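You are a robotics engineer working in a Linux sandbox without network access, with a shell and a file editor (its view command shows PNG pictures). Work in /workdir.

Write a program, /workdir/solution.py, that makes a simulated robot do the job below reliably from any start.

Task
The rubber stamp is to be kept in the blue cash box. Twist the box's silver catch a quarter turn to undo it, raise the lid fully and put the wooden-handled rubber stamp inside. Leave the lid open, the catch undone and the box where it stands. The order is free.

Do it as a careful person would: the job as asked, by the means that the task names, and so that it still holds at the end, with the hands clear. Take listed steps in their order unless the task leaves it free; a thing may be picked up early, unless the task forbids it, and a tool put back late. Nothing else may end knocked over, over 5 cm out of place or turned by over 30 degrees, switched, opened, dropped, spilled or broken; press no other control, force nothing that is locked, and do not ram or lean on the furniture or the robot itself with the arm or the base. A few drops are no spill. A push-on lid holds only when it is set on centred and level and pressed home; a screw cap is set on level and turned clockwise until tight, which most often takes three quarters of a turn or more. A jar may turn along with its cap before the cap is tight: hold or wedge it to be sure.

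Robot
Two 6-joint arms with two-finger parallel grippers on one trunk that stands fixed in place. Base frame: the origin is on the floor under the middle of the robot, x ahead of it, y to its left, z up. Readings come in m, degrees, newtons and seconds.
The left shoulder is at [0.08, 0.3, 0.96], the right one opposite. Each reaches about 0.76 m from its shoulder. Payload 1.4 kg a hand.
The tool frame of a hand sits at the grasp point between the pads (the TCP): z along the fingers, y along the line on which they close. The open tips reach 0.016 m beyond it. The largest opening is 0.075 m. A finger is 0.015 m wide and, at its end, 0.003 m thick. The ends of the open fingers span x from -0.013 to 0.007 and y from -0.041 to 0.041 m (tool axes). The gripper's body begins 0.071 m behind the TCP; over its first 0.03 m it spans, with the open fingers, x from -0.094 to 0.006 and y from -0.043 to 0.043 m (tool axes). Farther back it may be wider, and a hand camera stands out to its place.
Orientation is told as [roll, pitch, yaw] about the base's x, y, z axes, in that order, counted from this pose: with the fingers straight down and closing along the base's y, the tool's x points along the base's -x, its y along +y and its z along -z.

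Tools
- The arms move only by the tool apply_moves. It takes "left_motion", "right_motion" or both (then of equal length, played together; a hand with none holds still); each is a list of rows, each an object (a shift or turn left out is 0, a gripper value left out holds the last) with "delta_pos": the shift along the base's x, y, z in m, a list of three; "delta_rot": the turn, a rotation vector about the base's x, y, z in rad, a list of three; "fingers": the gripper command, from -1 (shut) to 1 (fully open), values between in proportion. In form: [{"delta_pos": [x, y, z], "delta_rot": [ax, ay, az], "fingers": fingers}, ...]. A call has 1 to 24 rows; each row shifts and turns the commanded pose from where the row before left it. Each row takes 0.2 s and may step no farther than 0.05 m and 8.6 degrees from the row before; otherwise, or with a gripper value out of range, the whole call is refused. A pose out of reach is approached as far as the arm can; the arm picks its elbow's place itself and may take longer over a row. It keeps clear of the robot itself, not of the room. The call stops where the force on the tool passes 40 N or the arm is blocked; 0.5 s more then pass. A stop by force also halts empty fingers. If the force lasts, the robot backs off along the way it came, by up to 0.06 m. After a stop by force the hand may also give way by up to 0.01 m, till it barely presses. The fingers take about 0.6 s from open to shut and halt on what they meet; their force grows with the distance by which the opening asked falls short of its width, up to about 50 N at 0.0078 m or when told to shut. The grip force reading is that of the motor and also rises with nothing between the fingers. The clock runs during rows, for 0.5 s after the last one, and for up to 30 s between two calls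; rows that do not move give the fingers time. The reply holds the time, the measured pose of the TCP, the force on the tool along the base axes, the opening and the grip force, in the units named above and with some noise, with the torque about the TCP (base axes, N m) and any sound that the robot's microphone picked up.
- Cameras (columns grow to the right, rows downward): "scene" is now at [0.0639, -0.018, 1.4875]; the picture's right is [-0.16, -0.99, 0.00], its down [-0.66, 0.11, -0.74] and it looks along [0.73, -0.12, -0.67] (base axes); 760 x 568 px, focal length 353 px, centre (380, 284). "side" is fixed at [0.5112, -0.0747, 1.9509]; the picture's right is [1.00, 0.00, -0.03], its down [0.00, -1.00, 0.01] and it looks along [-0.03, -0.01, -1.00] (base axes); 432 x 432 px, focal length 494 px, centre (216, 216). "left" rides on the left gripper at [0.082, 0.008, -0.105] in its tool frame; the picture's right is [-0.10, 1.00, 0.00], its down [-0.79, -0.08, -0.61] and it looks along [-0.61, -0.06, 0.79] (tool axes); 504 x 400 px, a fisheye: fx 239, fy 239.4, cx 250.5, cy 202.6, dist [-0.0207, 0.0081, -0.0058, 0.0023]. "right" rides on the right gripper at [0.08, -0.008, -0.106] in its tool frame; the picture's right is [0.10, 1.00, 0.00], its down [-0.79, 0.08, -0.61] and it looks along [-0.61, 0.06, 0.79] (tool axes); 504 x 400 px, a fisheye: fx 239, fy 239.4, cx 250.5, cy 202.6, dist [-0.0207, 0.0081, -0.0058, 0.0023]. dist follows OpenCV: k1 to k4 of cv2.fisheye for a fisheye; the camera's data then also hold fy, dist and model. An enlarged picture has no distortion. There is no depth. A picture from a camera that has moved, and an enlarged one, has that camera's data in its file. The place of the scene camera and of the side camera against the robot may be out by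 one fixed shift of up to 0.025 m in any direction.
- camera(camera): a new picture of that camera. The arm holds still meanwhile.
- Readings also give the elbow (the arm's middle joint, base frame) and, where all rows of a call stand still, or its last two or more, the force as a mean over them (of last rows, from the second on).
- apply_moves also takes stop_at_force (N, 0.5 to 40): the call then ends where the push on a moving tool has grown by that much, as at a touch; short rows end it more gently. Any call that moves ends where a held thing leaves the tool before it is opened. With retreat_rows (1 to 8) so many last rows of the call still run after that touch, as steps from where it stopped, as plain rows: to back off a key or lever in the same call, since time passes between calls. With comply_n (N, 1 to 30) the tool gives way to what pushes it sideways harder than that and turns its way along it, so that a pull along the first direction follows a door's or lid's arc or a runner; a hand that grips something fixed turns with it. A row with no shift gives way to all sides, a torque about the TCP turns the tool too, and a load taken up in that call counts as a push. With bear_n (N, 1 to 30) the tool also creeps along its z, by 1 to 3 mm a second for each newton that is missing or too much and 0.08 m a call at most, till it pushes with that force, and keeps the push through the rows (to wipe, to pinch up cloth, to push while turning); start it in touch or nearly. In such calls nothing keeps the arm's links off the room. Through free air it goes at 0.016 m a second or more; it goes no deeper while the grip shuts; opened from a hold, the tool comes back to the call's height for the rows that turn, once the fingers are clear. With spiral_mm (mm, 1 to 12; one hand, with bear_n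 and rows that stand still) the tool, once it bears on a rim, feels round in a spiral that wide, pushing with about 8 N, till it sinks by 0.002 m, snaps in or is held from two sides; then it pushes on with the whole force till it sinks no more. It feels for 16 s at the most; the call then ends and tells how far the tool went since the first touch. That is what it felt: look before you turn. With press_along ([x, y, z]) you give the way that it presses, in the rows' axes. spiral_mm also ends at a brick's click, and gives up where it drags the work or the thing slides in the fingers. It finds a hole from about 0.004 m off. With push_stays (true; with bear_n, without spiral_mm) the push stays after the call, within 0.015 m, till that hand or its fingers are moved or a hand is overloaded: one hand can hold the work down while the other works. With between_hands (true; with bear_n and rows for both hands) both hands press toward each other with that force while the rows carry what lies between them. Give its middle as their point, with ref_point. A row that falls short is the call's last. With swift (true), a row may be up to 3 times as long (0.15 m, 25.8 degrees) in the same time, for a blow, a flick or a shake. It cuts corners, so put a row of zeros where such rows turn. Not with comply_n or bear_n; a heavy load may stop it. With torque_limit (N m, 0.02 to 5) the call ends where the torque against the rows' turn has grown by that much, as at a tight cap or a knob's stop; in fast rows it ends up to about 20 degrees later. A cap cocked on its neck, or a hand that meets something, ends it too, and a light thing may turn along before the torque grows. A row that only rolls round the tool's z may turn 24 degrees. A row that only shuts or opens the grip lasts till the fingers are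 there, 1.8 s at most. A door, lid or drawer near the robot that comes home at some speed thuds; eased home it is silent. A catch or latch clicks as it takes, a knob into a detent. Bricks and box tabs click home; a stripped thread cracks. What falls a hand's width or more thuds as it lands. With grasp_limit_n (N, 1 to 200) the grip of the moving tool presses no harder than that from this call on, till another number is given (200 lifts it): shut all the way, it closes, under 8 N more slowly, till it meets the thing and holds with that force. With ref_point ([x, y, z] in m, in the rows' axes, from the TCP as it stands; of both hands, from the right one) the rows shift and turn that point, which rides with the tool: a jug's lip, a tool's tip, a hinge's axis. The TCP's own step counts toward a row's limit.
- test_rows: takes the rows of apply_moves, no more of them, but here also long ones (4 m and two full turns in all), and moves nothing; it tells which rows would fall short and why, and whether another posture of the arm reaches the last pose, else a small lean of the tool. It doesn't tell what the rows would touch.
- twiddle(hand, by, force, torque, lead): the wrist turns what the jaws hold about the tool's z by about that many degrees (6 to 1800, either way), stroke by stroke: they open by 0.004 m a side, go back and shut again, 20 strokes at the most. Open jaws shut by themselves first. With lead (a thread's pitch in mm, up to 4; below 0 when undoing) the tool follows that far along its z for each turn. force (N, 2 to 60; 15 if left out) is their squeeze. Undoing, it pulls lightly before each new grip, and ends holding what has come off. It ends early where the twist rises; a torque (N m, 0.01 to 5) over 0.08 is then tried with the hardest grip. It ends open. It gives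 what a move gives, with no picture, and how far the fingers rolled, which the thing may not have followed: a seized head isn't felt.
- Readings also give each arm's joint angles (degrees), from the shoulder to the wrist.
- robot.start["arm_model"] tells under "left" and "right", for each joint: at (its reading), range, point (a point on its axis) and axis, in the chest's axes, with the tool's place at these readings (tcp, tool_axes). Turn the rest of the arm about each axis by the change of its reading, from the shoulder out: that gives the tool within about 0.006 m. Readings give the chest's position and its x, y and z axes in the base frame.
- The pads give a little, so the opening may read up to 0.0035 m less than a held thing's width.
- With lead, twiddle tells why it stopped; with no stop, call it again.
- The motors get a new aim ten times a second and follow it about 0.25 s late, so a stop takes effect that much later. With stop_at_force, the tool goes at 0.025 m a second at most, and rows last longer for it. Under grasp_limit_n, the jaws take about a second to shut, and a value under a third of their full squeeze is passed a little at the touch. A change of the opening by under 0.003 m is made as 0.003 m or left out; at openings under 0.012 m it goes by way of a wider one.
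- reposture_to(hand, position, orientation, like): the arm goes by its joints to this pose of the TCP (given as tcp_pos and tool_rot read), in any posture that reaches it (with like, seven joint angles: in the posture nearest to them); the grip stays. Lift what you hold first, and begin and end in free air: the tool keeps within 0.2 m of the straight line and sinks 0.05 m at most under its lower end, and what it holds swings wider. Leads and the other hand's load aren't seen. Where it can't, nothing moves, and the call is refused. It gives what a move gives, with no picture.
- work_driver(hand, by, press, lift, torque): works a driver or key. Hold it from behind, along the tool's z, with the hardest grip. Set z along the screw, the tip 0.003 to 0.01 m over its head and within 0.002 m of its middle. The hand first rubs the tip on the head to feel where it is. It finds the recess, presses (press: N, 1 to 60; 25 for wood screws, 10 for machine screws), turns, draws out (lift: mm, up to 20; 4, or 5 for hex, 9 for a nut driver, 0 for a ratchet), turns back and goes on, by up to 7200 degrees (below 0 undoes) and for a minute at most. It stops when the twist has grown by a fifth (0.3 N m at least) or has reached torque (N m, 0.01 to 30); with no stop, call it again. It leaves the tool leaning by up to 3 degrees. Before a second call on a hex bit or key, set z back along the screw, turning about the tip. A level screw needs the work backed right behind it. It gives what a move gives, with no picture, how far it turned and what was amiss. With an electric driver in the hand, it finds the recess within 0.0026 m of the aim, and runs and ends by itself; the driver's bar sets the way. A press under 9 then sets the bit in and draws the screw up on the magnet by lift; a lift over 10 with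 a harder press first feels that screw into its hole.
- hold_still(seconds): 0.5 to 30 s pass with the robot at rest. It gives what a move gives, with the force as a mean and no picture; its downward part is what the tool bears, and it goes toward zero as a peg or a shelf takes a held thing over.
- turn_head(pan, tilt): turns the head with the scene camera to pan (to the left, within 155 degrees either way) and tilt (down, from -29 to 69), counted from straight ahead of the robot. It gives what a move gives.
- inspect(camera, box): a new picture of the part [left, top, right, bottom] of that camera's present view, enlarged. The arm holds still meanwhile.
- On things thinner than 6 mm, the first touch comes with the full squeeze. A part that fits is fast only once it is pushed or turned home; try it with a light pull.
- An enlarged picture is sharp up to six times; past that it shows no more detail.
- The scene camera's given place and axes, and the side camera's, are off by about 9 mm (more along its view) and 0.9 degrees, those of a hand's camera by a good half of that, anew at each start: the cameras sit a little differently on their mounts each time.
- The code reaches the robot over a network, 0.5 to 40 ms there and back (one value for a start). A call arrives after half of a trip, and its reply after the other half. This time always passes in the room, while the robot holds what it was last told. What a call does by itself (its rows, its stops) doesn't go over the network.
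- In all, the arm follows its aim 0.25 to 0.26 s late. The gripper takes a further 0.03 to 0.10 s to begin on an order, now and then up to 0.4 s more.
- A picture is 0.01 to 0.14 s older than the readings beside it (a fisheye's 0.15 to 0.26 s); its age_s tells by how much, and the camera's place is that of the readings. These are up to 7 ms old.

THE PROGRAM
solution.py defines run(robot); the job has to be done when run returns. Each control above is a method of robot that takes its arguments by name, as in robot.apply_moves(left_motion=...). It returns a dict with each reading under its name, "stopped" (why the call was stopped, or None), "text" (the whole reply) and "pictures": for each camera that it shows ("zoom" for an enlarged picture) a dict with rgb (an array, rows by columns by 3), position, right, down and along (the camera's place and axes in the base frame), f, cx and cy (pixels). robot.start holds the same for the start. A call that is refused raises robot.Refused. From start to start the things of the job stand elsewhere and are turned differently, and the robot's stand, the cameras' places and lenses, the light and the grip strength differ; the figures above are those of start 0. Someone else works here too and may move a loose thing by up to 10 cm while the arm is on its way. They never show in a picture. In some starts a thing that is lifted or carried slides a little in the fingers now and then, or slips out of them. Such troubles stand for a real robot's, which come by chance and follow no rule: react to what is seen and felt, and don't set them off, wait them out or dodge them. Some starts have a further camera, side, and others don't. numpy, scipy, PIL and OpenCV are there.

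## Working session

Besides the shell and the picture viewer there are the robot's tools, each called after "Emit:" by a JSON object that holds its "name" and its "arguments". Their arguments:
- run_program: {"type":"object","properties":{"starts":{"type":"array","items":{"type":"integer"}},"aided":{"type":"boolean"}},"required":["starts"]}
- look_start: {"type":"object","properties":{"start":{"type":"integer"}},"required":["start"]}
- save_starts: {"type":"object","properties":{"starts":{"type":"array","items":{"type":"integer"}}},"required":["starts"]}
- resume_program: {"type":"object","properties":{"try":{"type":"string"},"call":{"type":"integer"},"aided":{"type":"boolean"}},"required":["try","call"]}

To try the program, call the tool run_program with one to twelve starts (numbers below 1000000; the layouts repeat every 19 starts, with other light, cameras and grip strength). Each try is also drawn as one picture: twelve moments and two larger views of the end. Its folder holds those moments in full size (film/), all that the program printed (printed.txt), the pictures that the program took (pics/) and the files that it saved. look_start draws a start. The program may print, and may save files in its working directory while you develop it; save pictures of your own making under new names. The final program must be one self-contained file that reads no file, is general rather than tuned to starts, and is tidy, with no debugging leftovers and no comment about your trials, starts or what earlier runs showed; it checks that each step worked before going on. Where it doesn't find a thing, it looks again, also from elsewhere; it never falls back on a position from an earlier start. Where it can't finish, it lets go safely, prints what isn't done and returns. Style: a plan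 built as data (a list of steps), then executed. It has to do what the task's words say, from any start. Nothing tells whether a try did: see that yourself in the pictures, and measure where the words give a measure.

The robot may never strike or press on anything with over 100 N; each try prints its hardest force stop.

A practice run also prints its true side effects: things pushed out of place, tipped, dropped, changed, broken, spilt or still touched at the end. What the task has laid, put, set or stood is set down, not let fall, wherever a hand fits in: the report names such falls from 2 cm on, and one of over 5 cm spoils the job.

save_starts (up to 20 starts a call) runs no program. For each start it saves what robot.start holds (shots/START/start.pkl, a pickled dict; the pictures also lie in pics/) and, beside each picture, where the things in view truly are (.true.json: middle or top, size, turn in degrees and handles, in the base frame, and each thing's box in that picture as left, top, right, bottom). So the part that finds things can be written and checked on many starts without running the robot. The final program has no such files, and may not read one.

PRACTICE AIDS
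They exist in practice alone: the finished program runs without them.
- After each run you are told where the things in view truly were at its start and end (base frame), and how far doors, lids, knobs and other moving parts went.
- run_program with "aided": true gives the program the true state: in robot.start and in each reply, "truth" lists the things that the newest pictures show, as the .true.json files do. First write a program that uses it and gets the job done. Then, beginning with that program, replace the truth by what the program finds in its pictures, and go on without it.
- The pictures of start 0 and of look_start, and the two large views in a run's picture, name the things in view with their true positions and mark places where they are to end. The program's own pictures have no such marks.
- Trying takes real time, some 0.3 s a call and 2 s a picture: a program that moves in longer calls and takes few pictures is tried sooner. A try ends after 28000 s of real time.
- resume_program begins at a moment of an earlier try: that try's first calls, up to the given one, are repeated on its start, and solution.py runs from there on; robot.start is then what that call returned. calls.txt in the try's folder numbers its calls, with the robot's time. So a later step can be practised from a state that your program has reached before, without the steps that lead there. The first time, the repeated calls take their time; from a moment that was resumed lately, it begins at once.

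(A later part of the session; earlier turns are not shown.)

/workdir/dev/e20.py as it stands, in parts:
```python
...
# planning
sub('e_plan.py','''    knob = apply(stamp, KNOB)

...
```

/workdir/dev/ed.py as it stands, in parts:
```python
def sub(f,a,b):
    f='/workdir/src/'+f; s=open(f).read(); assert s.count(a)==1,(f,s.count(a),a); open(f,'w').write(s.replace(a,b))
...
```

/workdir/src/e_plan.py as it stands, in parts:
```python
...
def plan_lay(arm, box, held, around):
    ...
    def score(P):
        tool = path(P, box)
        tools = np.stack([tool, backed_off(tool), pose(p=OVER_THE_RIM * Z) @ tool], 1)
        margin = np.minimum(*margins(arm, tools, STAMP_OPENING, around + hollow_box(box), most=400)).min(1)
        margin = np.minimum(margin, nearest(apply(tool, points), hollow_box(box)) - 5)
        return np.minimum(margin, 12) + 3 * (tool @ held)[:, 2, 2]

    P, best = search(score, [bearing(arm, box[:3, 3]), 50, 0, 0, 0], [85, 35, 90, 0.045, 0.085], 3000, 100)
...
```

```bash
cd /workdir; sed -n 401,800p src/f_job.py; cat src/g_run.py
```

```text
        self.find_box()

    def follow_lid(self, arm, plan):
        box, thickness = self.box, plan.opening - 0.021
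        angles = np.arange(0, LID_OPEN - 1, 4.)
        angles = angles[np.cumprod(joint_room(ik(arm, plan.path(box, angles))) > 0) > 0]
        for stretch in np.array_split(angles, 6):
            if not thickness - 0.0055 < arm.opening < plan.opening - 0.006:
                raise Trouble('the tab is not between the fingers')
            lifts = box[:3, :3] @ rot(Y, stretch) @ Z * (2.5 * np.cos(np.radians(stretch + 12)))[:, None]
            arm.slide(plan.path(box, stretch), lifts, plan.pad)
            self.lid = stretch[-1]
            if self.lid < 90 and np.linalg.norm((arm.tool - plan.path(box, self.lid))[:3, 3]) > 0.03:
                arm.slide(plan.path(box, angles[angles < self.lid][::-1]))
                self.lid = 0
                raise Trouble('the lid does not follow')

    def lid_is_up(self):
        return self.lid == LID_OPEN

    # ------------------------------------------------------------ seeing the stamp

    def over_box(self, points, cuboid=TRAY):
        return np.all(np.abs(apply(inv(self.box), points)[..., :2]) < cuboid[1, :2], -1)

    def ground(self, point):
        """The height of what a thing at this point would rest on."""
        return TABLE_Z + self.over_box(point) * (FLOOR_OF_TRAY if self.lid else SHUT_BOX[1, 2])

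    @property
    def knob(self):
        return apply(self.stamp, KNOB)

    def stamp_finder(self, view, camera, point):
        view.hide_before(apply(inv(camera), point), [(inv(camera) @ frame, part) for frame, part in hollow_box(self.box, self.lid)])
        return StampFinder(view, np.linalg.norm(point - camera[:3, 3]))

    @staticmethod
    def fit_rests(finder, camera, point, span):
        """The best of the ways the stamp can rest near a point of the ground, as a score and a pose."""
        fits = []
        for rest in RESTS:
            def place(P):
                return stand(point[0] + P[..., 0], point[1] + P[..., 1], P[..., 2], point[2]) @ rest

            P, score = finder.fit(lambda P: inv(camera) @ place(P), np.array([span, span, 90 if upright(rest) else 180]))
            fits.append((score - 0.06 * (not upright(rest)), place(P)))
        return max(fits, key=lambda fit: fit[0])

    def stamp_guesses(self, view, camera, reach):
        """Up to three likely poses of the stamp in a wide picture."""
        finder, guesses = StampFinder(view, reach), []
        for ray in view.rays(finder.hints()) @ camera[:3, :3].T:
            for level in (self.ground(self.box[:3, 3]), TABLE_Z):
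                point = camera[:3, 3] + ray * (level + 0.028 - camera[2, 3]) / min(ray[2], -0.05) - 0.028 * Z
                if len(guesses) < 8 and self.ground(point) == level and 0 < point[0] - self.edge < 0.42 and abs(point[1]) < 0.55:
                    guesses.append(self.fit_rests(finder, camera, point, 0.04))
        return [stamp for score, stamp in sorted(guesses, key=lambda guess: -guess[0])[:3] if score > 0.2]

    def refit_stamp(self, view, camera, guess):
        middle = apply(guess, 0.03 * Z)
        return self.fit_rests(self.stamp_finder(view, camera, middle), camera, np.r_[middle[:2], self.ground(middle)], 0.045)

    def look_at(self, arm, near, points, from_above):
        """Takes the hand's camera to a place close to the joint angles near, from which the box does not hide the points."""
        walls = hollow_box(self.box, self.lid)

        def merit(eyes):
            sights = eyes - points.mean(0)
            steep = from_above * ramp(unit(sights)[:, 2], 0.2, 0.75)
            return 2 * in_sight(eyes, points, walls).mean(1) - 4 * np.abs(np.linalg.norm(sights, axis=1) - 0.22) + 1.5 * steep

        self.go(arm, viewpoint(arm, near, points, self.obstacles(arm), merit))

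    def look_with_hand(self, arm, points, from_above=True):
        self.take_arm(arm, FULL_OPENING)
        middle = points.mean(0)
        near = nearest_angles(arm, pose(tool_axes(bearing(arm, middle), 30, 0), middle + [-0.1, 0, 0.15]))
        self.look_at(arm, near, points, from_above)

    def confirm_stamp(self, guess):
        """Takes a close look with a hand at where the stamp seems to be."""
        middle = apply(guess, 0.03 * Z)
        arm = self.left if middle[1] > self.box[1, 3] else self.right
        self.look_with_hand(arm, apply(guess, STAMP_POINTS), not upright(guess))
        camera = arm.camera()
        view = arm.view(arm.lens.frame(apply(inv(camera), middle + AROUND_STAMP), 0.7))
        score, stamp = self.refit_stamp(view, camera, guess)
        self.stamp = stamp if matches(score, stamp) else None
        return self.stamp is not None

    def find_stamp(self):
        """Looks from the head, and then with each hand into the box and around it."""
        self.stamp = None
        for _ in self.head_turns():
            fits = []
            for guess in self.stamp_guesses(self.head_view(WORKTOP), self.head_camera(), 0.8):
                score, stamp = self.refit_stamp(self.head_view(apply(guess, 0.03 * Z) + AROUND_STAMP), self.head_camera(), guess)
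                if matches(score, stamp) and upright(stamp) and not self.misled:
                    self.stamp = stamp
                    return
                fits.append((score, stamp))
            if any(self.confirm_stamp(stamp) for score, stamp in sorted(fits, key=lambda fit: -fit[0])[:2] if score > 0.3):
                return
        floor = surface(block(-50, 50, -90, 90, 30, 31), 0.05)
        for shift, arm in itertools.product((0 * X, 0.19 * X, -0.2 * Y, 0.2 * Y), (self.right, self.left)):
            points = apply(self.box, floor) + shift
            self.look_with_hand(arm, points)
            view, camera = arm.view(), arm.camera()
            guesses = self.stamp_guesses(view, camera, np.linalg.norm(points.mean(0) - camera[:3, 3]))
            if any(map(self.confirm_stamp, guesses[:2])):
                return
        raise Hopeless('the stamp is not to be seen')

    def fit_stamp(self, arm, stamp, shift, turn, swing=0):
        """The stamp's pose in the hand's camera, close to a guess; it may have swung about the line of the pads."""
        camera = arm.camera()
        finder = self.stamp_finder(arm.view(), camera, apply(stamp, KNOB))
        M = inv(camera) @ stamp
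        knob = apply(M, KNOB)
        side = unit(np.cross(knob, Y))
        axes = np.array([side, np.cross(unit(knob), side), unit(knob)])

        def place(P):
            R = rot(arm.eye[:3, 1], P[..., 6]) @ rot(camera[2, :3], P[..., 3]) @ rot(camera[0, :3], P[..., 4]) @ rot(camera[1, :3], P[..., 5])
            return pose(p=P[..., :3] @ axes) @ turn_about(knob, R) @ M

        P, score = finder.fit(place, np.r_[shift, shift, 0.6 * shift, turn, 5, 5, swing], 2500)
        return place(P) if matches(score, stamp) else None

    def see_stamp(self, arm, shift):
        """Fixes the resting stamp's place against the hand. Its known height settles what the picture leaves open in depth."""
        M = self.fit_stamp(arm, self.stamp, shift, 25)
        if M is None:
            self.stamp, self.misled = None, True
            raise Trouble('the stamp is not where it was seen')
        ray = unit(arm.camera()[:3, :3] @ apply(M, KNOB))
        self.belief.take_in(lambda mean: apply(arm.camera(mean) @ M, KNOB)[2:], self.knob[2:], np.hypot(MM, 5 * MM * ray[2]))
        seen = arm.camera() @ M
        shift = apply(seen, KNOB) - self.knob
        shift -= ray * shift[2] * ray[2] / (ray[2] ** 2 + 0.04)
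        self.stamp = pose(p=shift * [1, 1, 0]) @ turn_about(self.knob, rot(Z, yaw_of(seen @ inv(self.stamp)))) @ self.stamp

    def survey_stamp(self, arm, near):
        self.look_at(arm, near, apply(self.stamp, STAMP_POINTS), not upright(self.stamp))
        self.see_stamp(arm, 0.035)

    # ------------------------------------------------------------ moving the stamp

    def has_stamp(self, arm):
        return 0.011 < arm.opening < 0.037

    def check_grip(self, swing=12):
        """Makes sure that the stamp is still held, and sees how."""
        arm = self.holder
        if not self.has_stamp(arm):
            raise Trouble('the stamp is not between the fingers')
        M = self.fit_stamp(arm, arm.tool @ self.held, 0.012, 12, swing)
        if M is not None:
            self.held = inv(arm.eye) @ M

    def pick_stamp(self, plan):
        arm, planned = self.take_arm(plan.arm, plan.opening), self.knob
        self.survey_stamp(arm, ik(arm, backed_off(plan.path(self.knob))))
        if np.linalg.norm(self.knob - planned) > 0.025:
            raise Trouble('the stamp is not where it was seen')
        self.go(arm, ik(arm, backed_off(plan.path(self.knob))), clutter=False)
        arm.creep(backed_off(plan.path(self.knob)), 2, 2 * MM)
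        self.see_stamp(arm, 0.014)
        tool, standing = plan.path(self.knob) @ pose(p=(plan.score > 10) * 0.004 * Z), upright(self.stamp)
        arm.creep(pose(p=-0.012 * tool[:3, 2] + 0.003 * Z) @ tool, 2, 2 * MM)
        arm.creep(tool, 5, 1.5 * MM)
        arm.grip(0, 25)
        self.holder, self.held, self.taken_at, self.stamp = arm, inv(arm.tool) @ self.stamp, arm.tool, None
        if not self.has_stamp(arm):
            raise Trouble('the fingers have missed the stamp')
        lifts = [pose(p=0.008 * Z - 0.003 * tool[:3, 2]) @ tool, backed_off(tool)] if standing else [pose(p=0.07 * Z) @ tool]
        arm.slide(lifts)
        self.check_grip(12 if standing else 100)

    def lowered(self, tool):
        """The tool's pose, moved up or down till the stamp that it holds just rests."""
        points = apply(tool @ self.held, STAMP_POINTS)
        return pose(p=(self.ground(points.mean(0)) - points[:, 2].min()) * Z) @ tool

    def set_stamp_down(self, place, height):
        """Carries the stamp to a height over the tool pose that place gives, lowers it and lets go."""
        arm = self.holder
        goal = ik(arm, pose(p=height * Z) @ self.lowered(place()))
        arm.travel(route(arm, arm.q, goal, arm.opening, self.obstacles(arm, clutter=False), apply(self.held, STAMP_POINTS)))
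        if self.over_box(arm.tool[:3, 3]):
            view = arm.view()
            view.hide(apply(arm.eye @ self.held, STAMP_POINTS), 8)
            self.see_box(arm, view)
        arm.creep(pose(p=height * Z) @ self.lowered(place()), 2, 3 * MM)
        self.check_grip()
        tool = self.lowered(place())
        arm.slide([pose(p=h * Z) @ tool for h in np.linspace(height, 0.012, 3)[1:]])
        arm.creep(pose(p=0.005 * Z) @ tool, 2, 2 * MM)
        arm.slide([pose(p=-0.006 * Z) @ tool], pace=0.6)
        self.stamp = tool @ self.held
        arm.grip(STAMP_OPENING)
        self.holder = None
        arm.slide([tool, backed_off(tool)])
        self.stamp = self.nearest_rest(self.stamp)
        self.survey_stamp(arm, arm.q)

    def nearest_rest(self, stamp):
        """The resting pose with the knob in the same place that is most like a given pose."""
        yaws = np.arange(0, 360, 3.)
        rests = np.concatenate([stand(0, 0, yaws) @ rest for rest in RESTS] + [stand(0, 0, yaws) @ rest @ stand(0, 0, 180) for rest in RESTS])
        rest, knob = rests[np.argmax(np.sum(rests[:, :3, :3] * stamp[:3, :3], (1, 2)))], apply(stamp, KNOB)
        return pose(p=np.r_[(knob - apply(rest, KNOB))[:2], self.ground(knob)]) @ rest

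    def best_pick(self, box, lid):
        return best_of(plan_pick(arm, self.stamp, self.furniture + box_parts(box, lid)) for arm in self.arms)

    def drops(self, box, arms, lean=None):
        plans = [plan_drop(arm, box, self.furniture, lean) for arm in arms]
        return [plan for plan in plans if plan.score > COMFORTABLE]

    def free_spots(self, places):
        """Some bare spots clear of the box in these places: where the knob would be, and how much room there is."""
        self.park()
        spots, room = bare_table(self.head_view(WORKTOP), self.head_camera())
        knobs = spots + (self.knob[2] - self.ground(self.knob)) * Z
        usable = (room > (0.038 if upright(self.stamp) else 0.07)) & (np.linalg.norm(knobs - self.knob, axis=1) > 0.04)
        usable &= nearest(spots[:, None] + 0.03 * Z, [part for place in places for part in box_parts(place, 0)]) > 55
        chosen = np.random.default_rng(0).permutation(np.flatnonzero(usable))[:400]
        if not len(chosen):
            raise Trouble('there is no free spot for the stamp')
        return knobs[chosen], room[chosen]

    def ease_of(self, knobs, arm):
        """How readily the stamp could later be taken from each of these spots: straight into the box, or at least by this arm."""
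        around = self.furniture + box_parts(self.home, LID_OPEN)
        ways = [(arm, (38, 0), 10)] + [(arm, lean, 14) for lean in FLAT_LEANS]
        ways += [(drop.arm, drop.pad, 10 * np.linalg.norm(knobs - drop.path(self.home)[:3, 3], axis=1)) for drop in self.drops(self.home, self.arms)]
        return np.max([np.minimum(reach_knobs(arm, knobs, lean, around)[0], 14) - cost for arm, lean, cost in ways], 0)

    def relay_stamp(self, places=(), plans=(), hindrance=lambda stamp: 0):
        """Moves the stamp to a bare spot from which a hand can best take it into the box.

        It has to leave room for the box in further places, and should be out of the way of the plans.
        """
        def planner(_, box, __):
            return self.best_pick(box, self.lid)

        first = self.make_room(planner, lambda: self.nearest_place(planner, start=self.box), 'the stamp')
        knobs, room = self.free_spots([self.box, self.home, *places])
        gaps = np.full(len(knobs), 100.)
        for plan in plans:
            centres, radii = arm_balls(plan.arm, ik(plan.arm, plan.tools), plan.opening, 5)
            gaps = np.minimum(gaps, nearest(centres - knobs[:, None, None], [(pose(), AROUND_KNOB)], radii).min(1))
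        merits = self.ease_of(knobs, first.arm) + 100 * np.minimum(room, 0.07) + np.minimum(gaps, 35) / 5 + gaps / 20
        around, ways = self.furniture + box_parts(self.box, self.lid), []
        for pick in [first] + [plan_pick(first.arm, self.stamp, around, lean) for lean in FLAT_LEANS]:
            margins, yaws = reach_knobs(pick.arm, knobs, pick.pad, around)
            far = np.linalg.norm(knobs - self.knob, axis=1) * (10 + abs(pick.pad[1]))
            ways += [(merits[k] + 3 * min(margins[k] - 8, 0) - far[k] - 2 * (pick is not first), k, pick, yaws[k])
                     for k in np.flatnonzero(margins > FEASIBLE) if pick is first or pick.score > COMFORTABLE]
        tried = []
        for _, k, pick, yaw in sorted(ways, key=lambda way: -way[0]):
            if len(tried) < 10 and all(way[0] > 0 and np.linalg.norm(knobs[k] - knobs[way[1]]) > 0.05 for way in tried):
                tool = tool_at(tool_axes(yaw, *pick.pad), KNOB_PAD, knobs[k])
                tried.append((0 if gaps[k] > 35 else hindrance(tool @ inv(pick.path(self.knob)) @ self.stamp), k, pick, tool))
        if not tried:
            raise Trouble('there is no free spot for the stamp')
        _, _, pick, tool = min(tried, key=lambda way: way[0])
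        self.pick_stamp(pick)
        self.set_stamp_down(lambda: tool, 0.02)

    def clear_the_way(self):
        """Moves the stamp first if it is in the way of the work on the box, or awkward to take once the lid is up."""
        if self.stamp is None:
            self.find_stamp()
        place, around = self.catch_place(stamp=False), self.around(stamp=False)
        slides = [] if self.box_is_at(place) else [(self.home, place), (place, self.home)]

        def work(around):
            swivels = [plan for slide in slides for plan in plan_swivel(self.arms, *slide, 0, around)]
            return [plan_catch(self.arms, place, around), plan_lid(self.arms, place, around)] + swivels

        def hindrance(stamp):
            return max(min(free.score - 1.5, COMFORTABLE) - plan.score for plan, free in zip(work(around + stamp_parts(stamp)), freely))

        freely, later = work(around), self.best_pick(self.home, LID_OPEN)
        places = [between(self.home, place, share) for share in (0.3, 0.6, 1)]
        hit = slides and nearest(apply(self.stamp, STAMP_POINTS), [part for box in places for part in box_parts(box, 0)]) < 15
        if hit or later.score < 10 or abs(later.pad[1]) > 15 or hindrance(self.stamp) > 0:
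            self.relay_stamp(places, freely, hindrance)
        self.way_is_clear = True

    def ways_into_box(self):
        """Pairs of plans by which one hand takes the stamp and sets it down in the box."""
        around = self.furniture + box_parts(self.box, self.lid)
        if not upright(self.stamp):
            picks = [plan_pick(arm, self.stamp, around) for arm in self.arms]
            ways = [(pick, plan_lay(pick.arm, self.box, inv(pick.path(self.knob)) @ self.stamp, self.furniture)) for pick in picks]
            return [way for way in ways if min(plan.score for plan in way) > 1]
        pick = self.best_pick(self.box, self.lid)
        ways = [(plan_pick(drop.arm, self.stamp, around, drop.pad), drop) for drop in self.drops(self.box, self.arms)]
        ways += [(pick, drop) for drop in self.drops(self.box, [pick.arm], pick.pad) if abs(pick.pad[1]) < 30]
        return [way for way in ways if way[0].score > COMFORTABLE]

    def put_stamp_inside(self):
        """Takes the stamp into the box with one hand if it can, else to a spot from which it can."""
        if self.stamp is None:
            self.find_stamp()
        if self.stamp_is_inside():
            return
        ways, standing = self.ways_into_box(), upright(self.stamp)
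        if not ways:
            return self.relay_stamp()
        pick, drop = max(ways, key=lambda way: min(way[0].score, way[1].score))
        arm = self.take_arm(pick.arm, pick.opening)
        self.survey_box(arm, ik(arm, pose(p=OVER_THE_RIM * Z) @ drop.path(self.box)))
        self.pick_stamp(pick)
        if not standing:
            drop = plan_lay(arm, self.box, self.held, self.furniture)
            if drop.score < 0:
                raise Trouble('the stamp does not go into the box as it is held')
        self.set_stamp_down(lambda: drop.path(self.box), OVER_THE_RIM)

    def stamp_is_inside(self):
        if self.stamp is None or self.lid == 0:
            return False
        return self.over_box(apply(self.stamp, STAMP_POINTS), TRAY + 0.004).all()

    # ------------------------------------------------------------ after trouble

    def let_go(self):
        """Sets down what a hand may still hold, and draws both arms back."""
        arm = self.holder
        if arm is not None and self.has_stamp(arm):
            self.set_stamp_down(lambda: self.taken_at, 0.02)
        elif arm is not None:
            self.holder = None
            arm.grip(STAMP_OPENING)
        self.park()

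    def recover(self):
        self.let_go()
        if self.box_found:
            self.find_box()


# ---------------------------------------------------------------- the plan

Step = namedtuple('Step', 'name act done tries needs')


def build_plan():
    """Each step has a check of its own, and is tried till that passes, once the checks that it needs have passed."""
    box_found, stamp_found = (lambda job: job.box_found), (lambda job: job.stamp is not None)
    return [
        Step('raise the hands and check their cameras', Job.raise_hands, Job.hands_ready, 2, []),
        Step('find the cash box', Job.find_box, box_found, 2, []),
        Step('measure where it stands', Job.measure_box, lambda job: job.box_measured, 2, [box_found]),
        Step('find the stamp', Job.find_stamp, stamp_found, 1, [box_found]),
        Step('clear the way', Job.clear_the_way, lambda job: job.way_is_clear, 4, [box_found, stamp_found]),
        Step('undo the catch', Job.undo_catch, Job.catch_is_undone, 6, [box_found]),
        Step('raise the lid', Job.raise_lid, Job.lid_is_up, 5, [Job.catch_is_undone]),
        Step('leave the box where it stood', Job.put_box_back, Job.box_is_back, 4, [box_found]),
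        Step('put the stamp inside', Job.put_stamp_inside, Job.stamp_is_inside, 10, [Job.lid_is_up]),
    ]


def attempt(job, act):
    """Returns the trouble that an act has run into, if any."""
    try:
        act(job)
    except (Trouble, job.robot.Refused) as trouble:
        print('Trouble:', trouble)
        return trouble


def carry_out(job, step):
    for _ in range(step.tries):
        if step.done(job) or not all(need(job) for need in step.needs):
            return
        trouble = attempt(job, step.act)
        if trouble is not None:
            attempt(job, Job.recover)
        if isinstance(trouble, Hopeless):
            return


def run(robot):
    job, plan = Job(robot), build_plan()
    for _ in range(2):
        for step in plan:
            carry_out(job, step)
        attempt(job, Job.recover)
        undone = [step.name for step in plan[5:] if not step.done(job)]
        if not undone:
            print('Done: the catch is undone, the lid is up and the stamp is in the box.')
            return
    print('Not done:', '; '.join(undone))
```

```bash
cd /workdir/dev; cat fault.py buildf.sh build.sh trace.py dog.py ed.py res.sh; cat t18.py
```

```text
# ---- fault injection (practice only)
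FAULTS=dict(FAULTS)
_tr=Arm.travel
def travel(s,path):
    j=JOB[0]
    if j.holder is s:
        LAST['carry']=LAST.get('carry',0)+1
        f=FAULTS.get('slip%d'%LAST['carry'])
        if f is not None:
            _tr(s,path[:max(1,int(f*len(path)))]); s.grip(FULL_OPENING); s.grip(0,25); print('FAULT slip',s.tool[:3,3]); raise Trouble('the held thing left the tool')
    _tr(s,path)
Arm.travel=travel
_ss=Job.see_stamp
def see_stamp(s,arm,shift):
    if s.holder is None and sys._getframe(1).f_code.co_name=='pick_stamp':
        _ss(s,arm,shift); LAST['near']=LAST.get('near',0)+1
        f=FAULTS.get('late%d'%LAST['near'])
        if f is not None: s.stamp=pose(p=np.r_[f,0])@s.stamp; print('FAULT late',f)
    else: _ss(s,arm,shift)
Job.see_stamp=see_stamp
_fs=Job.find_stamp
def find_stamp(s):
    _fs(s); LAST['fs']=LAST.get('fs',0)+1
    f=FAULTS.get('early%d'%LAST['fs'])
    if f is not None: s.stamp=pose(p=np.r_[f,0])@s.stamp; print('FAULT early',f)
Job.find_stamp=find_stamp
_ji2=Job.__init__
def ji2(s,r):
    _ji2(s,r); key=tuple(np.round(TR['rubber stamp']['centre'][:2],2)); FAULTS.update(FAULTS.get(key,{})); print('FAULTS',key,FAULTS.get(key))
Job.__init__=ji2
import sys
MAXTR=12
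#!/bin/bash
cd /workdir/dev; ./build.sh 2400 trace.py; (echo "FAULTS=$1"; cat fault.py) >> ../solution.py
#!/bin/bash
# build.sh seconds test.py  -> dev build with watchdog
cd /workdir/src; (echo "DOG_SECONDS=$1"; cat ../dev/dog.py; cat [a-y]_*.py; cat ../dev/$2) > ../solution.py


# ---- development tracing
import builtins, time, pickle, traceback
np.set_printoptions(precision=1,suppress=True,linewidth=200,floatmode='fixed')
_f=open("log.txt","w"); TR={}; LAST={}; DEPTH=[0]; JOB=[]
def print(*a,**k):
    if a and a[0]=='Trouble:': LAST['tr']=LAST.get('tr',0)+1; return
    builtins.print(' '*DEPTH[0]+'#%d'%LAST.get('n',0),*a,file=_f,flush=True,**k)
class Abort(BaseException): pass
T0=time.time(); MAXTR=7
class Spy:
    def __init__(s,r): s.r=r; s.start=r.start; s.Refused=r.Refused; s.note(r.start); LAST['n']=0
    def note(s,r):
        TR.update({t['name']:t for t in r.get('truth',[])})
        for l in r.get('text','').split('\n'):
            if any(w in l for w in ('sound','heard','microphone','out of reach')) and r is not s.start: print('TEXT',l[:150])
    def __getattr__(s,n):
        def f(**k):
            if time.time()-T0>DOG_SECONDS-200 or LAST.get('tr',0)>MAXTR: raise Abort()
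            LAST['n']+=1; r=getattr(s.r,n)(**k); s.note(r)
            if r.get('stopped'): print('STOPPED',r['stopped'][:70])
            return r
        return f
def tbox():
    b=TR['cash box']; d=np.array(TR['cash box lid']['pivot'])-TR['cash box catch']['pivot']
    return stand(*b['centre'][:2],np.degrees(np.arctan2(d[1],d[0])),0.9)
def tstate():
    if 'cash box catch' not in TR or 'cash box' not in TR: return ''
    st=TR.get('rubber stamp',{})
    return 'T[c%.0f l%.0f box %s %.0f st %s t%s]'%(TR['cash box catch']['now'],TR['cash box lid']['now'],TR['cash box']['centre'][:2],TR['cash box']['yaw'],st.get('centre'),st.get('tilt'))
def wrap(cls,name,info=None):
    f=getattr(cls,name)
    def g(s,*a,**k):
        t=time.time(); DEPTH[0]+=1
        try: r=f(s,*a,**k)
        except Trouble as e:
            DEPTH[0]-=1
            if not getattr(e,'told',0): print(name,'!',e); e.told=1
            raise
        DEPTH[0]-=1; txt=info(s,r,*a) if info else tstate()
        if txt or not info: print(name,txt,'%.0fs'%(time.time()-t) if time.time()-t>8 else '')
        return r
    setattr(cls,name,g)
for n in ('recover','find_box'): wrap(Job,n,lambda s,r:'')
for n in ('swivel','undo_catch','raise_lid','follow_lid','relay_stamp','clear_the_way','put_stamp_inside'): wrap(Job,n)
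wrap(Job,'pick_stamp',lambda s,r,p:'%s score %.1f lean %s op %.1f %s'%(p.arm.hand,p.score,p.pad,s.holder.opening*1e3,tstate()))
wrap(Job,'spot_box',lambda s,r:'%s %s %.1f lid %.0f'%(r,s.box[:2,3]*1e3,yaw_of(s.box),s.lid))
wrap(Job,'find_stamp',lambda s,r:'%s up %.1f'%(s.knob*1e3,s.stamp[2,2]))
wrap(Job,'see_catch',lambda s,r,*a:'%s %s'%(s.catch,tstate()))
wrap(Job,'see_stamp',lambda s,r,a,sh:'%.2f %s %s'%(LAST['fit'],s.knob*1e3,TR.get('rubber stamp',{}).get('centre')))
wrap(Job,'check_grip',lambda s,r,*a:'%.2f knob %s up %.2f op %.1f'%(LAST['fit'],apply(s.held,KNOB)*1e3,(s.holder.tool@s.held)[2,2],s.holder.opening*1e3))
wrap(Job,'nearest_place',lambda s,r,*a:'%.0f %s'%(yaw_of(inv(s.home)@r),(r-s.home)[:2,3]*1e3))
wrap(Job,'refit_stamp',lambda s,r,*a:'%.2f %s up %.1f'%(r[0],apply(r[1],KNOB)*1e3,r[1][2,2]))
_fit=StampFinder.fit
def fit(s,*a,**k):
    r=_fit(s,*a,**k); LAST['fit']=r[1]; return r
StampFinder.fit=fit
_fe=fit_edges
def fit_edges(*a):
    r=_fe(*a); LAST['share']=r[2]; return r
_sb=Job.see_box
def see_box(s,arm,view=None):
    before=apply(inv(s.box)@arm.tool,TIP_Z*Z); r=_sb(s,arm,view); after=apply(inv(s.box)@arm.tool,TIP_Z*Z)
    print('see_box',arm.hand[0],r,'%.2f'%LAST['share'],'tip',after*1e3,'moved',(after-before)*1e3); return r
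Job.see_box=see_box
_cr=Arm.creep
def creep(s,tool,*a):
    _cr(s,tool,*a); e=(s.tool-tool)[:3,3]*1e3
    if np.linalg.norm(e)>3: print('creep off',e,'q3 %.0f'%s.q[2])
Arm.creep=creep
_run=run
def run(robot):
    try: _run(Spy(robot))
    except Abort: print('ABORT')
    except Exception: print(traceback.format_exc()); raise
    print('END',tstate(),'%.0fs cpu %.0fs'%(time.time()-T0,time.process_time()))
_sl=Arm.slide
def slide(s,tools,forces=None,pad=TIP_Z*Z,pace=1.5):
    _sl(s,tools,forces,pad,pace)
    if forces is not None and JOB:
        B=inv(JOB[0].box); print('press',apply(B@tools[-1],pad)*1e3,'off',(apply(B@s.tool,pad)-apply(B@tools[-1],pad))*1e3,'c%.0f l%.0f'%(TR['cash box catch']['now'],TR['cash box lid']['now']) if 'cash box catch' in TR else '', TR.get('cash box',{}).get('centre',[0,0])[:2])
Arm.slide=slide
_ji=Job.__init__
def ji(s,r): _ji(s,r); JOB.append(s)
Job.__init__=ji
wrap(Job,'measure_box',lambda s,r:'%s %.1f %s edge %.3f'%(s.box[:2,3]*1e3,yaw_of(s.box),[a.error for a in s.arms],s.edge))
wrap(Job,'make_room',lambda s,r,*a:'%s %.1f %s %.0f'%(a[2],r.score,r.arm.hand,r.opening*1e3))
wrap(Job,'tell_front',lambda s,r,*a:'%.1f yaw %.0f'%(s.front_votes,yaw_of(s.box)))
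_gr=Arm.grip
def grip(s,o,n=200):
    _gr(s,o,n)
    if n!=200: print('grip %.1f'%(s.opening*1e3))
Arm.grip=grip
_dr=drive
def drive(paths,pace=6.5):
    def lead(tag):
        for a,p in paths.items():
            d=difference(fk(a.nominal,a.command(p[-1])),a.read_pose)
            if np.linalg.norm(d[:3])>0.045 or tag: print('lead',tag,a.hand[0],'%.0f mm %.0f deg'%(np.linalg.norm(d[:3])*1e3,np.degrees(np.linalg.norm(d[3:]))),a.command(p[-1])-a.q)
    try: _dr(paths,pace)
    except Trouble: lead('STOP'); raise
    lead('')
    if len(paths)==2 and pace<2 and 'cash box' in TR:
        print('both',*[apply(inv(tbox())@a.tool,TIP_Z*Z)*1e3 for a in paths],TR['cash box']['centre'][:2],TR['cash box']['yaw'])
_ca=catch_angle; CA=[]
def catch_angle(v,M):
    CA.append((v.rgb.astype(np.uint8),v.focal,v.centre,v.hidden>0,M,TR.get('cash box catch',{}).get('now'))); pickle.dump(CA,open('ca.pkl','wb')); return _ca(v,M)
import os as _os, threading as _th
def _bark():
    import faulthandler, sys
    sys.stdout.write('WATCHDOG\n'); sys.stdout.flush(); faulthandler.dump_traceback(file=sys.stdout); _os._exit(3)
_t = _th.Timer(DOG_SECONDS, _bark); _t.daemon = True; _t.start()
def sub(f,a,b):
    f='/workdir/src/'+f; s=open(f).read(); assert s.count(a)==1,(f,s.count(a),a); open(f,'w').write(s.replace(a,b))
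def cut(f,a,z,b):
    """replace from the start of a up to (not including) z"""
    f='/workdir/src/'+f; s=open(f).read(); assert s.count(a)==1,(f,s.count(a),a); i=s.index(a); j=s.index(z,i+1) if z else len(s); open(f,'w').write(s[:i]+b+s[j:])
#!/bin/bash
cat /workdir/runs/$1/log.txt | sed 's/  */ /g; s/\[ /[/g' | cut -c1-${2:-170}
from t16 import *
rng=np.random.default_rng(int(sys.argv[1]))
for k in range(14):
    L=int(rng.integers(19)); B,S=layout(L); j=J(ARMS,B,{12:.42,10:.52}.get(L,.47)); j.lid=105; j.left,j.right=ARMS
    for _ in range(50):
        j.stamp=stand(rng.uniform(j.edge+.05,.76),rng.uniform(-.38,0.1),rng.uniform(0,360),.9)@RESTS[1 if k%5 else 2]
        if nearest(apply(j.stamp,STAMP_POINTS),box_parts(B,105))>15: break
    t=time.time(); ar=j.furniture+box_parts(B,105); out=[]
    for a in ARMS:
        p=plan_pick(a,j.stamp,ar)
        if p.score>-5:
            h=inv(p.path(j.knob))@j.stamp; d=plan_lay(a,B,h,j.furniture); out.append('%s pick %.1f %s lay %.1f %s up %.2f'%(a.hand,p.score,p.pad.round(),d.score,d.pad.round(),(d.path(B)@h)[2,2]))
        else: out.append('%.0f'%p.score)
    print(L,j.knob,'axis %.0f'%np.degrees(np.arctan2(j.stamp[1,2],j.stamp[0,2])),out,'%.0fs'%(time.time()-t),flush=True)
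```

```bash
cd /workdir/dev; cat > e21.py <<'E'
from ed import *
sub('e_plan.py',"""        return np.minimum(margin, 12) + 3 * (tool @ held)[:, 2, 2]
""","""        up = (tool @ held)[:, 2, 2]
        return np.minimum(margin, 12) + 3 * up + 40 * np.minimum(up + 0.25, 0)
""")
E
python3 e21.py; sed -i 's/MAXTR=12/MAXTR=6/' fault.py; sed -i 's/2400/1400/' buildf.sh; ./buildf.sh "{(0.58,-0.16):dict(slip1=0.7),(0.68,-0.27):dict(early1=(0.06,-0.06),slip1=0.95),(0.73,-0.18):dict(slip1=0.5),(0.83,-0.23):dict(late1=(-0.05,-0.04),slip2=0.6)}"; python3 -m py_compile ../solution.py
```

```text
(no output)
```

Emit:
{"name": "run_program", "arguments": {"starts": [82,83,81,79], "aided": true}}

```text
start 82: the program ran to its end; ended at 717 s after 436 calls; force stops 0; side effects: stamp on the floor; stamp was dropped, not set down; picture: runs/036_start82/film.png
truly, at the start (base frame, m): cash box catch middle [0.495, 0.079, 0.937], turned to 0.0 degrees (shut 0.0, open 90.0); cash box lid middle [0.587, 0.087, 0.976], turned to -0.0 degrees (shut 0.0, open 105.0); rubber stamp middle [0.584, -0.161, 0.939], turned 138.0 degrees; cash box middle [0.591, 0.09, 0.927], turned 8.0 degrees; stock card middle [0.57, 0.34, 0.9], turned -90.0 degrees; top side drawer unit drawer middle [0.712, 0.15, 0.773], slid to 0.0 (shut 0.0, open 0.475); ink pad middle [0.76, 0.25, 0.908], turned 0.0 degrees; coin middle [0.78, -0.24, 0.901], turned 60.0 degrees; coin middle [0.78, -0.2, 0.901], turned 30.0 degrees; coin middle [0.78, -0.16, 0.901], turned 0.0 degrees; microfibre cloth middle [0.701, -0.579, 0.903], its own corners [[0.531, -0.745, 0.903], [0.855, -0.747, 0.904], [0.863, -0.424, 0.903], [0.54, -0.422, 0.905]], 100% lying open; second side drawer unit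 drawer middle [0.712, 0.15, 0.619], slid to 0.0 (shut 0.0, open 0.475); side cupboard door middle [0.515, -0.452, 0.485], turned to 0.0 degrees (shut 0.0, open 108.0)
truly, at the end (base frame, m): cash box catch middle [0.498, 0.08, 0.927], turned to 90.0 degrees (shut 0.0, open 90.0); cash box lid middle [0.723, 0.107, 1.038], turned to 105.0 degrees (shut 0.0, open 105.0); rubber stamp middle [0.212, -0.179, 0.016], turned 180.0 degrees; cash box middle [0.594, 0.089, 0.927], turned 9.0 degrees; stock card middle [0.57, 0.34, 0.9], turned -90.0 degrees; microfibre cloth middle [0.701, -0.579, 0.903], its own corners [[0.531, -0.745, 0.903], [0.855, -0.747, 0.904], [0.863, -0.424, 0.903], [0.54, -0.422, 0.905]], 100% lying open
truly, parts that move: cash box catch turns from 0 (shut) to 90 (open) degrees: 0 at the start, 0 to 90 on the way, 90 at the end; cash box lid turns from 0 (shut) to 105 (open) degrees: -0 at the start, -0 to 105 on the way, 105 at the end; top side drawer unit drawer slides from 0 (shut) to 475 (open) mm: 0 at the start, 0 to 0 on the way, 0 at the end; second side drawer unit drawer slides from 0 (shut) to 475 (open) mm: 0 at the start, 0 to 0 on the way, 0 at the end; side cupboard door turns from 0 (shut) to 108 (open) degrees: 0 at the start, 0 to 0 on the way, 0 at the end; stapler arm turns from 0 (shut) to 9 (open) degrees: -0 at the start, -0 to -0 on the way, -0 at the end

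start 83: the program ran to its end; ended at 188 s after 139 calls; force stops 0; side effects: stamp was dropped, not set down; rubber stamp was let fall 6 cm into its place; picture: runs/036_start83/film.png
truly, at the start (base frame, m): cash box catch middle [0.521, -0.063, 0.937], turned to 0.0 degrees (shut 0.0, open 90.0); cash box lid middle [0.609, -0.034, 0.976], turned to -0.0 degrees (shut 0.0, open 105.0); rubber stamp middle [0.676, -0.27, 0.939], turned 120.0 degrees; cash box middle [0.612, -0.03, 0.927], turned 21.0 degrees; stock card middle [0.57, 0.34, 0.9], turned -90.0 degrees; top side drawer unit drawer middle [0.712, 0.15, 0.773], slid to 0.0 (shut 0.0, open 0.475); ink pad middle [0.76, 0.25, 0.908], turned 0.0 degrees; coin middle [0.78, -0.24, 0.901], turned 60.0 degrees; coin middle [0.78, -0.2, 0.901], turned 30.0 degrees; coin middle [0.78, -0.16, 0.901], turned 0.0 degrees; microfibre cloth middle [0.701, -0.579, 0.903], its own corners [[0.531, -0.745, 0.903], [0.855, -0.747, 0.904], [0.863, -0.424, 0.903], [0.54, -0.422, 0.905]], 100% lying open; side cupboard door middle [0.515, -0.452, 0.485], turned to 0.0 degrees (shut 0.0, open 108.0); second side drawer unit drawer middle [0.712, 0.15, 0.619], slid to 0.0 (shut 0.0, open 0.475)
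truly, at the end (base frame, m): cash box catch middle [0.52, -0.057, 0.927], turned to 90.0 degrees (shut 0.0, open 90.0); cash box lid middle [0.735, 0.014, 1.038], turned to 105.0 degrees (shut 0.0, open 105.0); rubber stamp middle [0.613, -0.023, 0.943], turned 145.0 degrees; cash box middle [0.612, -0.029, 0.927], turned 21.0 degrees; stock card middle [0.57, 0.34, 0.9], turned -90.0 degrees
truly, parts that move: cash box catch turns from 0 (shut) to 90 (open) degrees: 0 at the start, 0 to 90 on the way, 90 at the end; cash box lid turns from 0 (shut) to 105 (open) degrees: -0 at the start, -0 to 105 on the way, 105 at the end; top side drawer unit drawer slides from 0 (shut) to 475 (open) mm: 0 at the start, 0 to 0 on the way, 0 at the end; side cupboard door turns from 0 (shut) to 108 (open) degrees: 0 at the start, 0 to 0 on the way, 0 at the end; second side drawer unit drawer slides from 0 (shut) to 475 (open) mm: 0 at the start, 0 to 0 on the way, 0 at the end; stapler arm turns from 0 (shut) to 9 (open) degrees: -0 at the start, -0 to -0 on the way, -0 at the end

start 81: the program ran to its end; ended at 272 s after 188 calls; force stops 0; side effects: rubber stamp was let fall 3 cm into its place; picture: runs/036_start81/film.png
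truly, at the start (base frame, m): cash box catch middle [0.45, -0.017, 0.937], turned to 0.0 degrees (shut 0.0, open 90.0); cash box lid middle [0.541, -0.034, 0.976], turned to -0.0 degrees (shut 0.0, open 105.0); rubber stamp middle [0.734, -0.177, 0.939], turned -96.0 degrees; cash box middle [0.545, -0.032, 0.927], turned -8.0 degrees; stock card middle [0.57, 0.34, 0.9], turned -90.0 degrees; top side drawer unit drawer middle [0.712, 0.15, 0.773], slid to 0.0 (shut 0.0, open 0.475); ink pad middle [0.76, 0.25, 0.908], turned 0.0 degrees; coin middle [0.78, -0.24, 0.901], turned 60.0 degrees; coin middle [0.78, -0.2, 0.901], turned 30.0 degrees; coin middle [0.78, -0.16, 0.901], turned 0.0 degrees; microfibre cloth middle [0.701, -0.579, 0.903], its own corners [[0.531, -0.745, 0.903], [0.855, -0.747, 0.904], [0.863, -0.424, 0.903], [0.54, -0.422, 0.905]], 100% lying open; second side drawer unit drawer middle [0.712, 0.15, 0.619], slid to 0.0 (shut 0.0, open 0.475); side cupboard door middle [0.515, -0.452, 0.485], turned to 0.0 degrees (shut 0.0, open 108.0)
truly, at the end (base frame, m): cash box catch middle [0.453, -0.015, 0.927], turned to 90.0 degrees (shut 0.0, open 90.0); cash box lid middle [0.677, -0.05, 1.038], turned to 105.0 degrees (shut 0.0, open 105.0); rubber stamp middle [0.567, -0.09, 0.92], turned 30.0 degrees; cash box middle [0.548, -0.033, 0.927], turned -6.0 degrees; stock card middle [0.57, 0.34, 0.9], turned -90.0 degrees; microfibre cloth middle [0.701, -0.579, 0.903], its own corners [[0.531, -0.745, 0.903], [0.855, -0.747, 0.904], [0.863, -0.424, 0.903], [0.54, -0.422, 0.905]], 100% lying open
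truly, parts that move: cash box catch turns from 0 (shut) to 90 (open) degrees: 0 at the start, 0 to 90 on the way, 90 at the end; cash box lid turns from 0 (shut) to 105 (open) degrees: -0 at the start, -0 to 105 on the way, 105 at the end; top side drawer unit drawer slides from 0 (shut) to 475 (open) mm: 0 at the start, 0 to 0 on the way, 0 at the end; second side drawer unit drawer slides from 0 (shut) to 475 (open) mm: 0 at the start, 0 to 0 on the way, 0 at the end; side cupboard door turns from 0 (shut) to 108 (open) degrees: 0 at the start, 0 to 0 on the way, 0 at the end

start 79: the program ran to its end; ended at 501 s after 275 calls; force stops 0; side effects: cash box was pushed out of place; picture: runs/036_start79/film.png
truly, at the start (base frame, m): cash box catch middle [0.563, -0.026, 0.937], turned to 0.0 degrees (shut 0.0, open 90.0); cash box lid middle [0.623, -0.096, 0.976], turned to -0.0 degrees (shut 0.0, open 105.0); rubber stamp middle [0.829, -0.23, 0.939], turned 143.0 degrees; cash box middle [0.628, -0.097, 0.927], turned -46.0 degrees; stock card middle [0.57, 0.24, 0.9], turned -90.0 degrees; coin middle [0.78, -0.3, 0.901], turned 30.0 degrees; coin middle [0.78, -0.34, 0.901], turned 60.0 degrees; coin middle [0.78, -0.26, 0.901], turned 0.0 degrees; ink pad middle [0.76, 0.15, 0.908], turned 0.0 degrees; top side drawer unit drawer middle [0.712, 0.05, 0.773], slid to 0.0 (shut 0.0, open 0.475)
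truly, at the end (base frame, m): cash box catch middle [0.598, 0.091, 0.927], turned to 90.0 degrees (shut 0.0, open 90.0); cash box lid middle [0.614, -0.135, 1.038], turned to 105.0 degrees (shut 0.0, open 105.0); rubber stamp middle [0.881, -0.197, 0.916], turned 132.0 degrees; cash box middle [0.602, -0.006, 0.927], turned -83.0 degrees; stock card middle [0.57, 0.24, 0.9], turned -90.0 degrees
truly, parts that move: cash box catch turns from 0 (shut) to 90 (open) degrees: 0 at the start, 0 to 90 on the way, 90 at the end; cash box lid turns from 0 (shut) to 105 (open) degrees: -0 at the start, -0 to 105 on the way, 105 at the end; top side drawer unit drawer slides from 0 (shut) to 475 (open) mm: 0 at the start, 0 to 0 on the way, 0 at the end; stapler arm turns from 0 (shut) to 9 (open) degrees: -0 at the start, -0 to -0 on the way, -0 at the end; second side drawer unit drawer slides from 0 (shut) to 475 (open) mm: 0 at the start, 0 to 0 on the way, 0 at the end
```

```bash
cd /workdir; ./dev/res.sh 036_start82 150 | sed -n '/FAULT slip/,$p' | head -70; echo ------; ./dev/res.sh 036_start81 150 | sed -n '/FAULT slip/,$p' | head -50
```

```text
 #108 FAULT slip [0.6 -0.1 1.0]
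#108 put_stamp_inside ! the held thing left the tool
 #111 spot_box True [600.3 90.3] 9.1 lid 105 
 #116 refit_stamp 0.16 [674.9 252.6 914.0] up -0.3 
 #117 refit_stamp 0.20 [759.1 -161.1 914.0] up -0.3 
 #121 refit_stamp 0.16 [755.5 -151.7 914.0] up -0.3 
 #125 refit_stamp 0.20 [757.2 -155.3 914.0] up -0.3 
 #126 refit_stamp 0.17 [673.6 253.3 914.0] up -0.3 
 #134 refit_stamp 0.17 [777.7 3.2 914.9] up -0.0 
 #139 refit_stamp 0.11 [440.7 221.2 914.0] up -0.3 
 #158 refit_stamp 0.22 [768.7 -190.8 914.0] up -0.3 
 #162 refit_stamp 0.22 [849.6 -272.2 963.0] up 1.0 
 #171 refit_stamp 0.11 [781.4 345.8 963.0] up 1.0 
 #181 refit_stamp 0.17 [851.9 458.0 963.0] up 1.0 
 #186 refit_stamp 0.25 [613.5 -59.9 963.0] up 1.0 
 #194 refit_stamp 0.11 [783.7 -160.5 914.9] up -0.0 
 #199 refit_stamp 0.17 [910.8 271.2 914.0] up -0.3 
 #209 refit_stamp 0.21 [786.9 -195.0 914.0] up -0.3 
 #214 refit_stamp 0.28 [665.8 245.3 914.0] up -0.3 
 #214 find_stamp ! the stamp is not to be seen
 #216 spot_box True [599.0 91.4] 9.0 lid 105 
 #217 spot_box True [597.3 91.2] 9.0 lid 105 
 #222 refit_stamp 0.29 [751.9 -156.6 914.0] up -0.3 
 #229 refit_stamp 0.18 [753.3 -155.1 914.0] up -0.3 
 #238 refit_stamp 0.07 [719.0 375.0 963.0] up 1.0 
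 #243 refit_stamp 0.20 [481.4 127.1 914.0] up -0.3 
 #257 refit_stamp 0.23 [782.5 127.2 914.9] up -0.0 
 #261 refit_stamp 0.17 [712.5 20.3 963.0] up 1.0 
 #271 refit_stamp 0.22 [855.0 -271.8 963.0] up 1.0 
 #275 refit_stamp 0.15 [753.9 -20.5 963.0] up 1.0 
 #293 refit_stamp 0.11 [791.9 -158.9 914.9] up -0.0 
 #298 refit_stamp 0.23 [953.8 271.7 963.0] up 1.0 
 #307 refit_stamp 0.20 [770.0 -152.6 914.0] up -0.3 
 #312 refit_stamp 0.15 [936.1 172.0 914.9] up -0.0 
#312 find_stamp ! the stamp is not to be seen
 #314 spot_box True [596.3 91.9] 9.0 lid 105 
 #316 refit_stamp 0.18 [752.6 -155.3 914.0] up -0.3 
 #317 refit_stamp 0.17 [898.3 -379.7 963.0] up 1.0 
 #318 refit_stamp 0.22 [668.3 252.7 914.0] up -0.3 
 #322 refit_stamp 0.18 [941.2 -371.2 914.0] up -0.3 
 #326 refit_stamp 0.26 [744.3 -151.3 914.0] up -0.3 
 #327 refit_stamp 0.23 [961.0 -403.8 914.9] up -0.0 
 #331 refit_stamp 0.28 [749.8 -155.5 914.0] up -0.3 
 #332 refit_stamp 0.28 [969.4 -413.1 914.9] up -0.0 
 #333 refit_stamp 0.21 [668.7 252.8 914.0] up -0.3 
 #342 refit_stamp 0.10 [772.4 345.3 963.0] up 1.0 
 #347 refit_stamp 0.18 [478.4 37.1 914.9] up -0.0 
 #357 refit_stamp 0.32 [763.4 -161.6 914.0] up -0.3 
 #367 refit_stamp -0.22 [623.9 561.0 914.0] up -0.3 
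 #371 refit_stamp 0.18 [750.9 97.4 963.0] up 1.0 
 #380 refit_stamp 0.13 [862.0 -314.5 914.9] up -0.0 
 #384 refit_stamp 0.14 [758.5 -28.5 963.0] up 1.0 
 #392 refit_stamp 0.23 [601.6 -54.8 963.0] up 1.0 
 #396 refit_stamp 0.19 [666.7 -55.6 963.0] up 1.0 
 #406 refit_stamp 0.22 [577.8 -64.1 963.0] up 1.0 
 #414 refit_stamp 0.22 [771.3 -229.9 914.0] up -0.3 
 #419 refit_stamp 0.21 [943.9 271.4 963.0] up 1.0 
 #428 refit_stamp 0.20 [809.2 -158.3 963.0] up 1.0 
 #433 refit_stamp 0.17 [581.1 456.3 914.0] up -0.3 
 #433 find_stamp ! the stamp is not to be seen
 #435 spot_box True [596.1 92.4] 9.0 lid 105 
 #436 spot_box True [595.5 92.0] 9.0 lid 105 
#436 Not done: put the stamp inside
#436 END T[c90 l105 box [0.594, 0.089] 9 st [0.212, -0.179, 0.016] t89] 1096s cpu 145s
------
 #46 FAULT slip [0.7 -0.2 1.0]
 #46 relay_stamp ! the held thing left the tool
 #49 spot_box True [550.7 -34.4] -8.0 lid 0 
 #49 make_room the catch 12.5 left 0 
 #53 see_box l True 1.00 tip [-177.6 16.6 98.0] moved [4.7 0.8 -3.3]
 #54 see_catch -2.5 T[c0 l-0 box [0.545, -0.032] -8 st [0.647, -0.221, 0.916] t89] 12s
 #57 see_box l True 0.99 tip [-138.5 -11.9 88.4] moved [-0.2 -2.8 -0.1]
 #62 see_box l True 0.99 tip [-105.8 -10.2 53.7] moved [0.8 -0.9 0.3]
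 #66 press [-110.0 -2.0 42.0] off [-0.8 0.1 -0.0] c0 l-0 [0.545, -0.032]
 #67 lead l 51 mm 9 deg [0.1 2.3 1.1 6.2 0.4 0.8]
 #67 press [-110.0 -2.0 42.0] off [-0.8 -0.2 -1.6] c-0 l-0 [0.545, -0.032]
 #68 lead l 49 mm 9 deg [0.8 1.3 1.7 6.1 0.8 1.1]
 #68 press [-110.0 1.0 42.0] off [0.1 -1.0 -1.3] c2 l-0 [0.545, -0.032]
 #69 lead l 47 mm 9 deg [0.1 1.2 1.3 7.0 1.5 1.5]
 #69 press [-110.0 5.0 42.0] off [0.0 8.6 -7.0] c66 l-0 [0.545, -0.032]
 #70 press [-110.0 9.0 42.0] off [1.0 7.7 -9.8] c90 l-0 [0.545, -0.032]
 #73 press [-107.0 19.5 31.5] off [-0.4 -0.7 1.3] c90 l-0 [0.545, -0.032]
 #74 lead l 54 mm 10 deg [0.0 2.2 1.3 7.0 0.3 1.0]
 #74 press [-107.0 19.5 31.5] off [0.2 0.2 -0.4] c90 l-0 [0.545, -0.032]
 #78 see_box l True 1.00 tip [-161.8 54.4 109.7] moved [-2.1 2.2 -0.9]
 #79 see_catch 90.0 T[c90 l-0 box [0.545, -0.032] -8 st [0.647, -0.221, 0.916] t89] 
#79 undo_catch T[c90 l-0 box [0.545, -0.032] -8 st [0.647, -0.221, 0.916] t89] 65s
 #79 make_room the lid 6.6 right 75 
 #84 see_box r True 0.81 tip [-151.2 -109.4 85.8] moved [1.4 -3.0 -4.0]
 #87 see_box r True 0.81 tip [-125.5 -65.8 58.7] moved [0.6 1.7 -1.7]
 #92 see_box r True 0.82 tip [-106.0 -67.3 59.5] moved [0.4 0.2 -0.2]
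 #101 grip 55.2
 #102 press [-84.6 -68.0 111.5] off [-0.9 -0.2 -2.8] c90 l14 [0.547, -0.033]
 #103 press [-54.9 -68.0 166.8] off [0.9 -0.7 0.1] c90 l35 [0.548, -0.033]
 #104 press [-18.6 -68.0 201.5] off [2.1 -0.7 2.2] c90 l51 [0.548, -0.033]
 #105 press [25.9 -68.0 225.0] off [2.3 -0.5 2.5] c90 l68 [0.548, -0.033]
 #106 press [75.1 -68.0 235.2] off [1.6 -0.3 2.5] c90 l83 [0.548, -0.033]
 #107 press [125.2 -68.0 231.5] off [0.3 -0.5 3.6] c90 l99 [0.548, -0.033]
 #107 follow_lid T[c90 l99 box [0.548, -0.033] -6 st [0.647, -0.221, 0.916] t89] 21s
 #111 spot_box True [552.8 -33.9] -6.8 lid 105 
#111 raise_lid T[c90 l105 box [0.548, -0.033] -6 st [0.647, -0.221, 0.916] t89] 74s
 #113 refit_stamp 0.51 [627.0 -218.5 914.9] up -0.0 
 #114 refit_stamp 0.51 [627.1 -218.3 914.9] up -0.0 
 #115 refit_stamp 0.26 [1003.8 244.4 914.0] up -0.3 
 #119 refit_stamp 0.49 [626.4 -215.8 914.9] up -0.0 
 #119 find_stamp [626.4 -215.8 914.9] up -0.0 21s
 #123 see_box r True 0.93 tip [-113.4 26.8 358.3] moved [-3.7 -1.6 2.4]
 #127 see_stamp 0.67 [628.4 -218.6 914.9] [0.647, -0.221, 0.916] 
 #131 see_stamp ! the stamp is not where it was seen
 #133 spot_box True [553.4 -33.9] -6.8 lid 105 
 #135 refit_stamp 0.51 [625.6 -279.2 914.9] up -0.0 
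 #136 refit_stamp 0.51 [625.5 -279.1 914.9] up -0.0 
 #137 refit_stamp 0.52 [625.4 -279.1 914.9] up -0.0 
 #141 refit_stamp 0.61 [621.4 -275.4 914.9] up -0.0 
 #141 find_stamp [621.4 -275.4 914.9] up -0.0 21s
```

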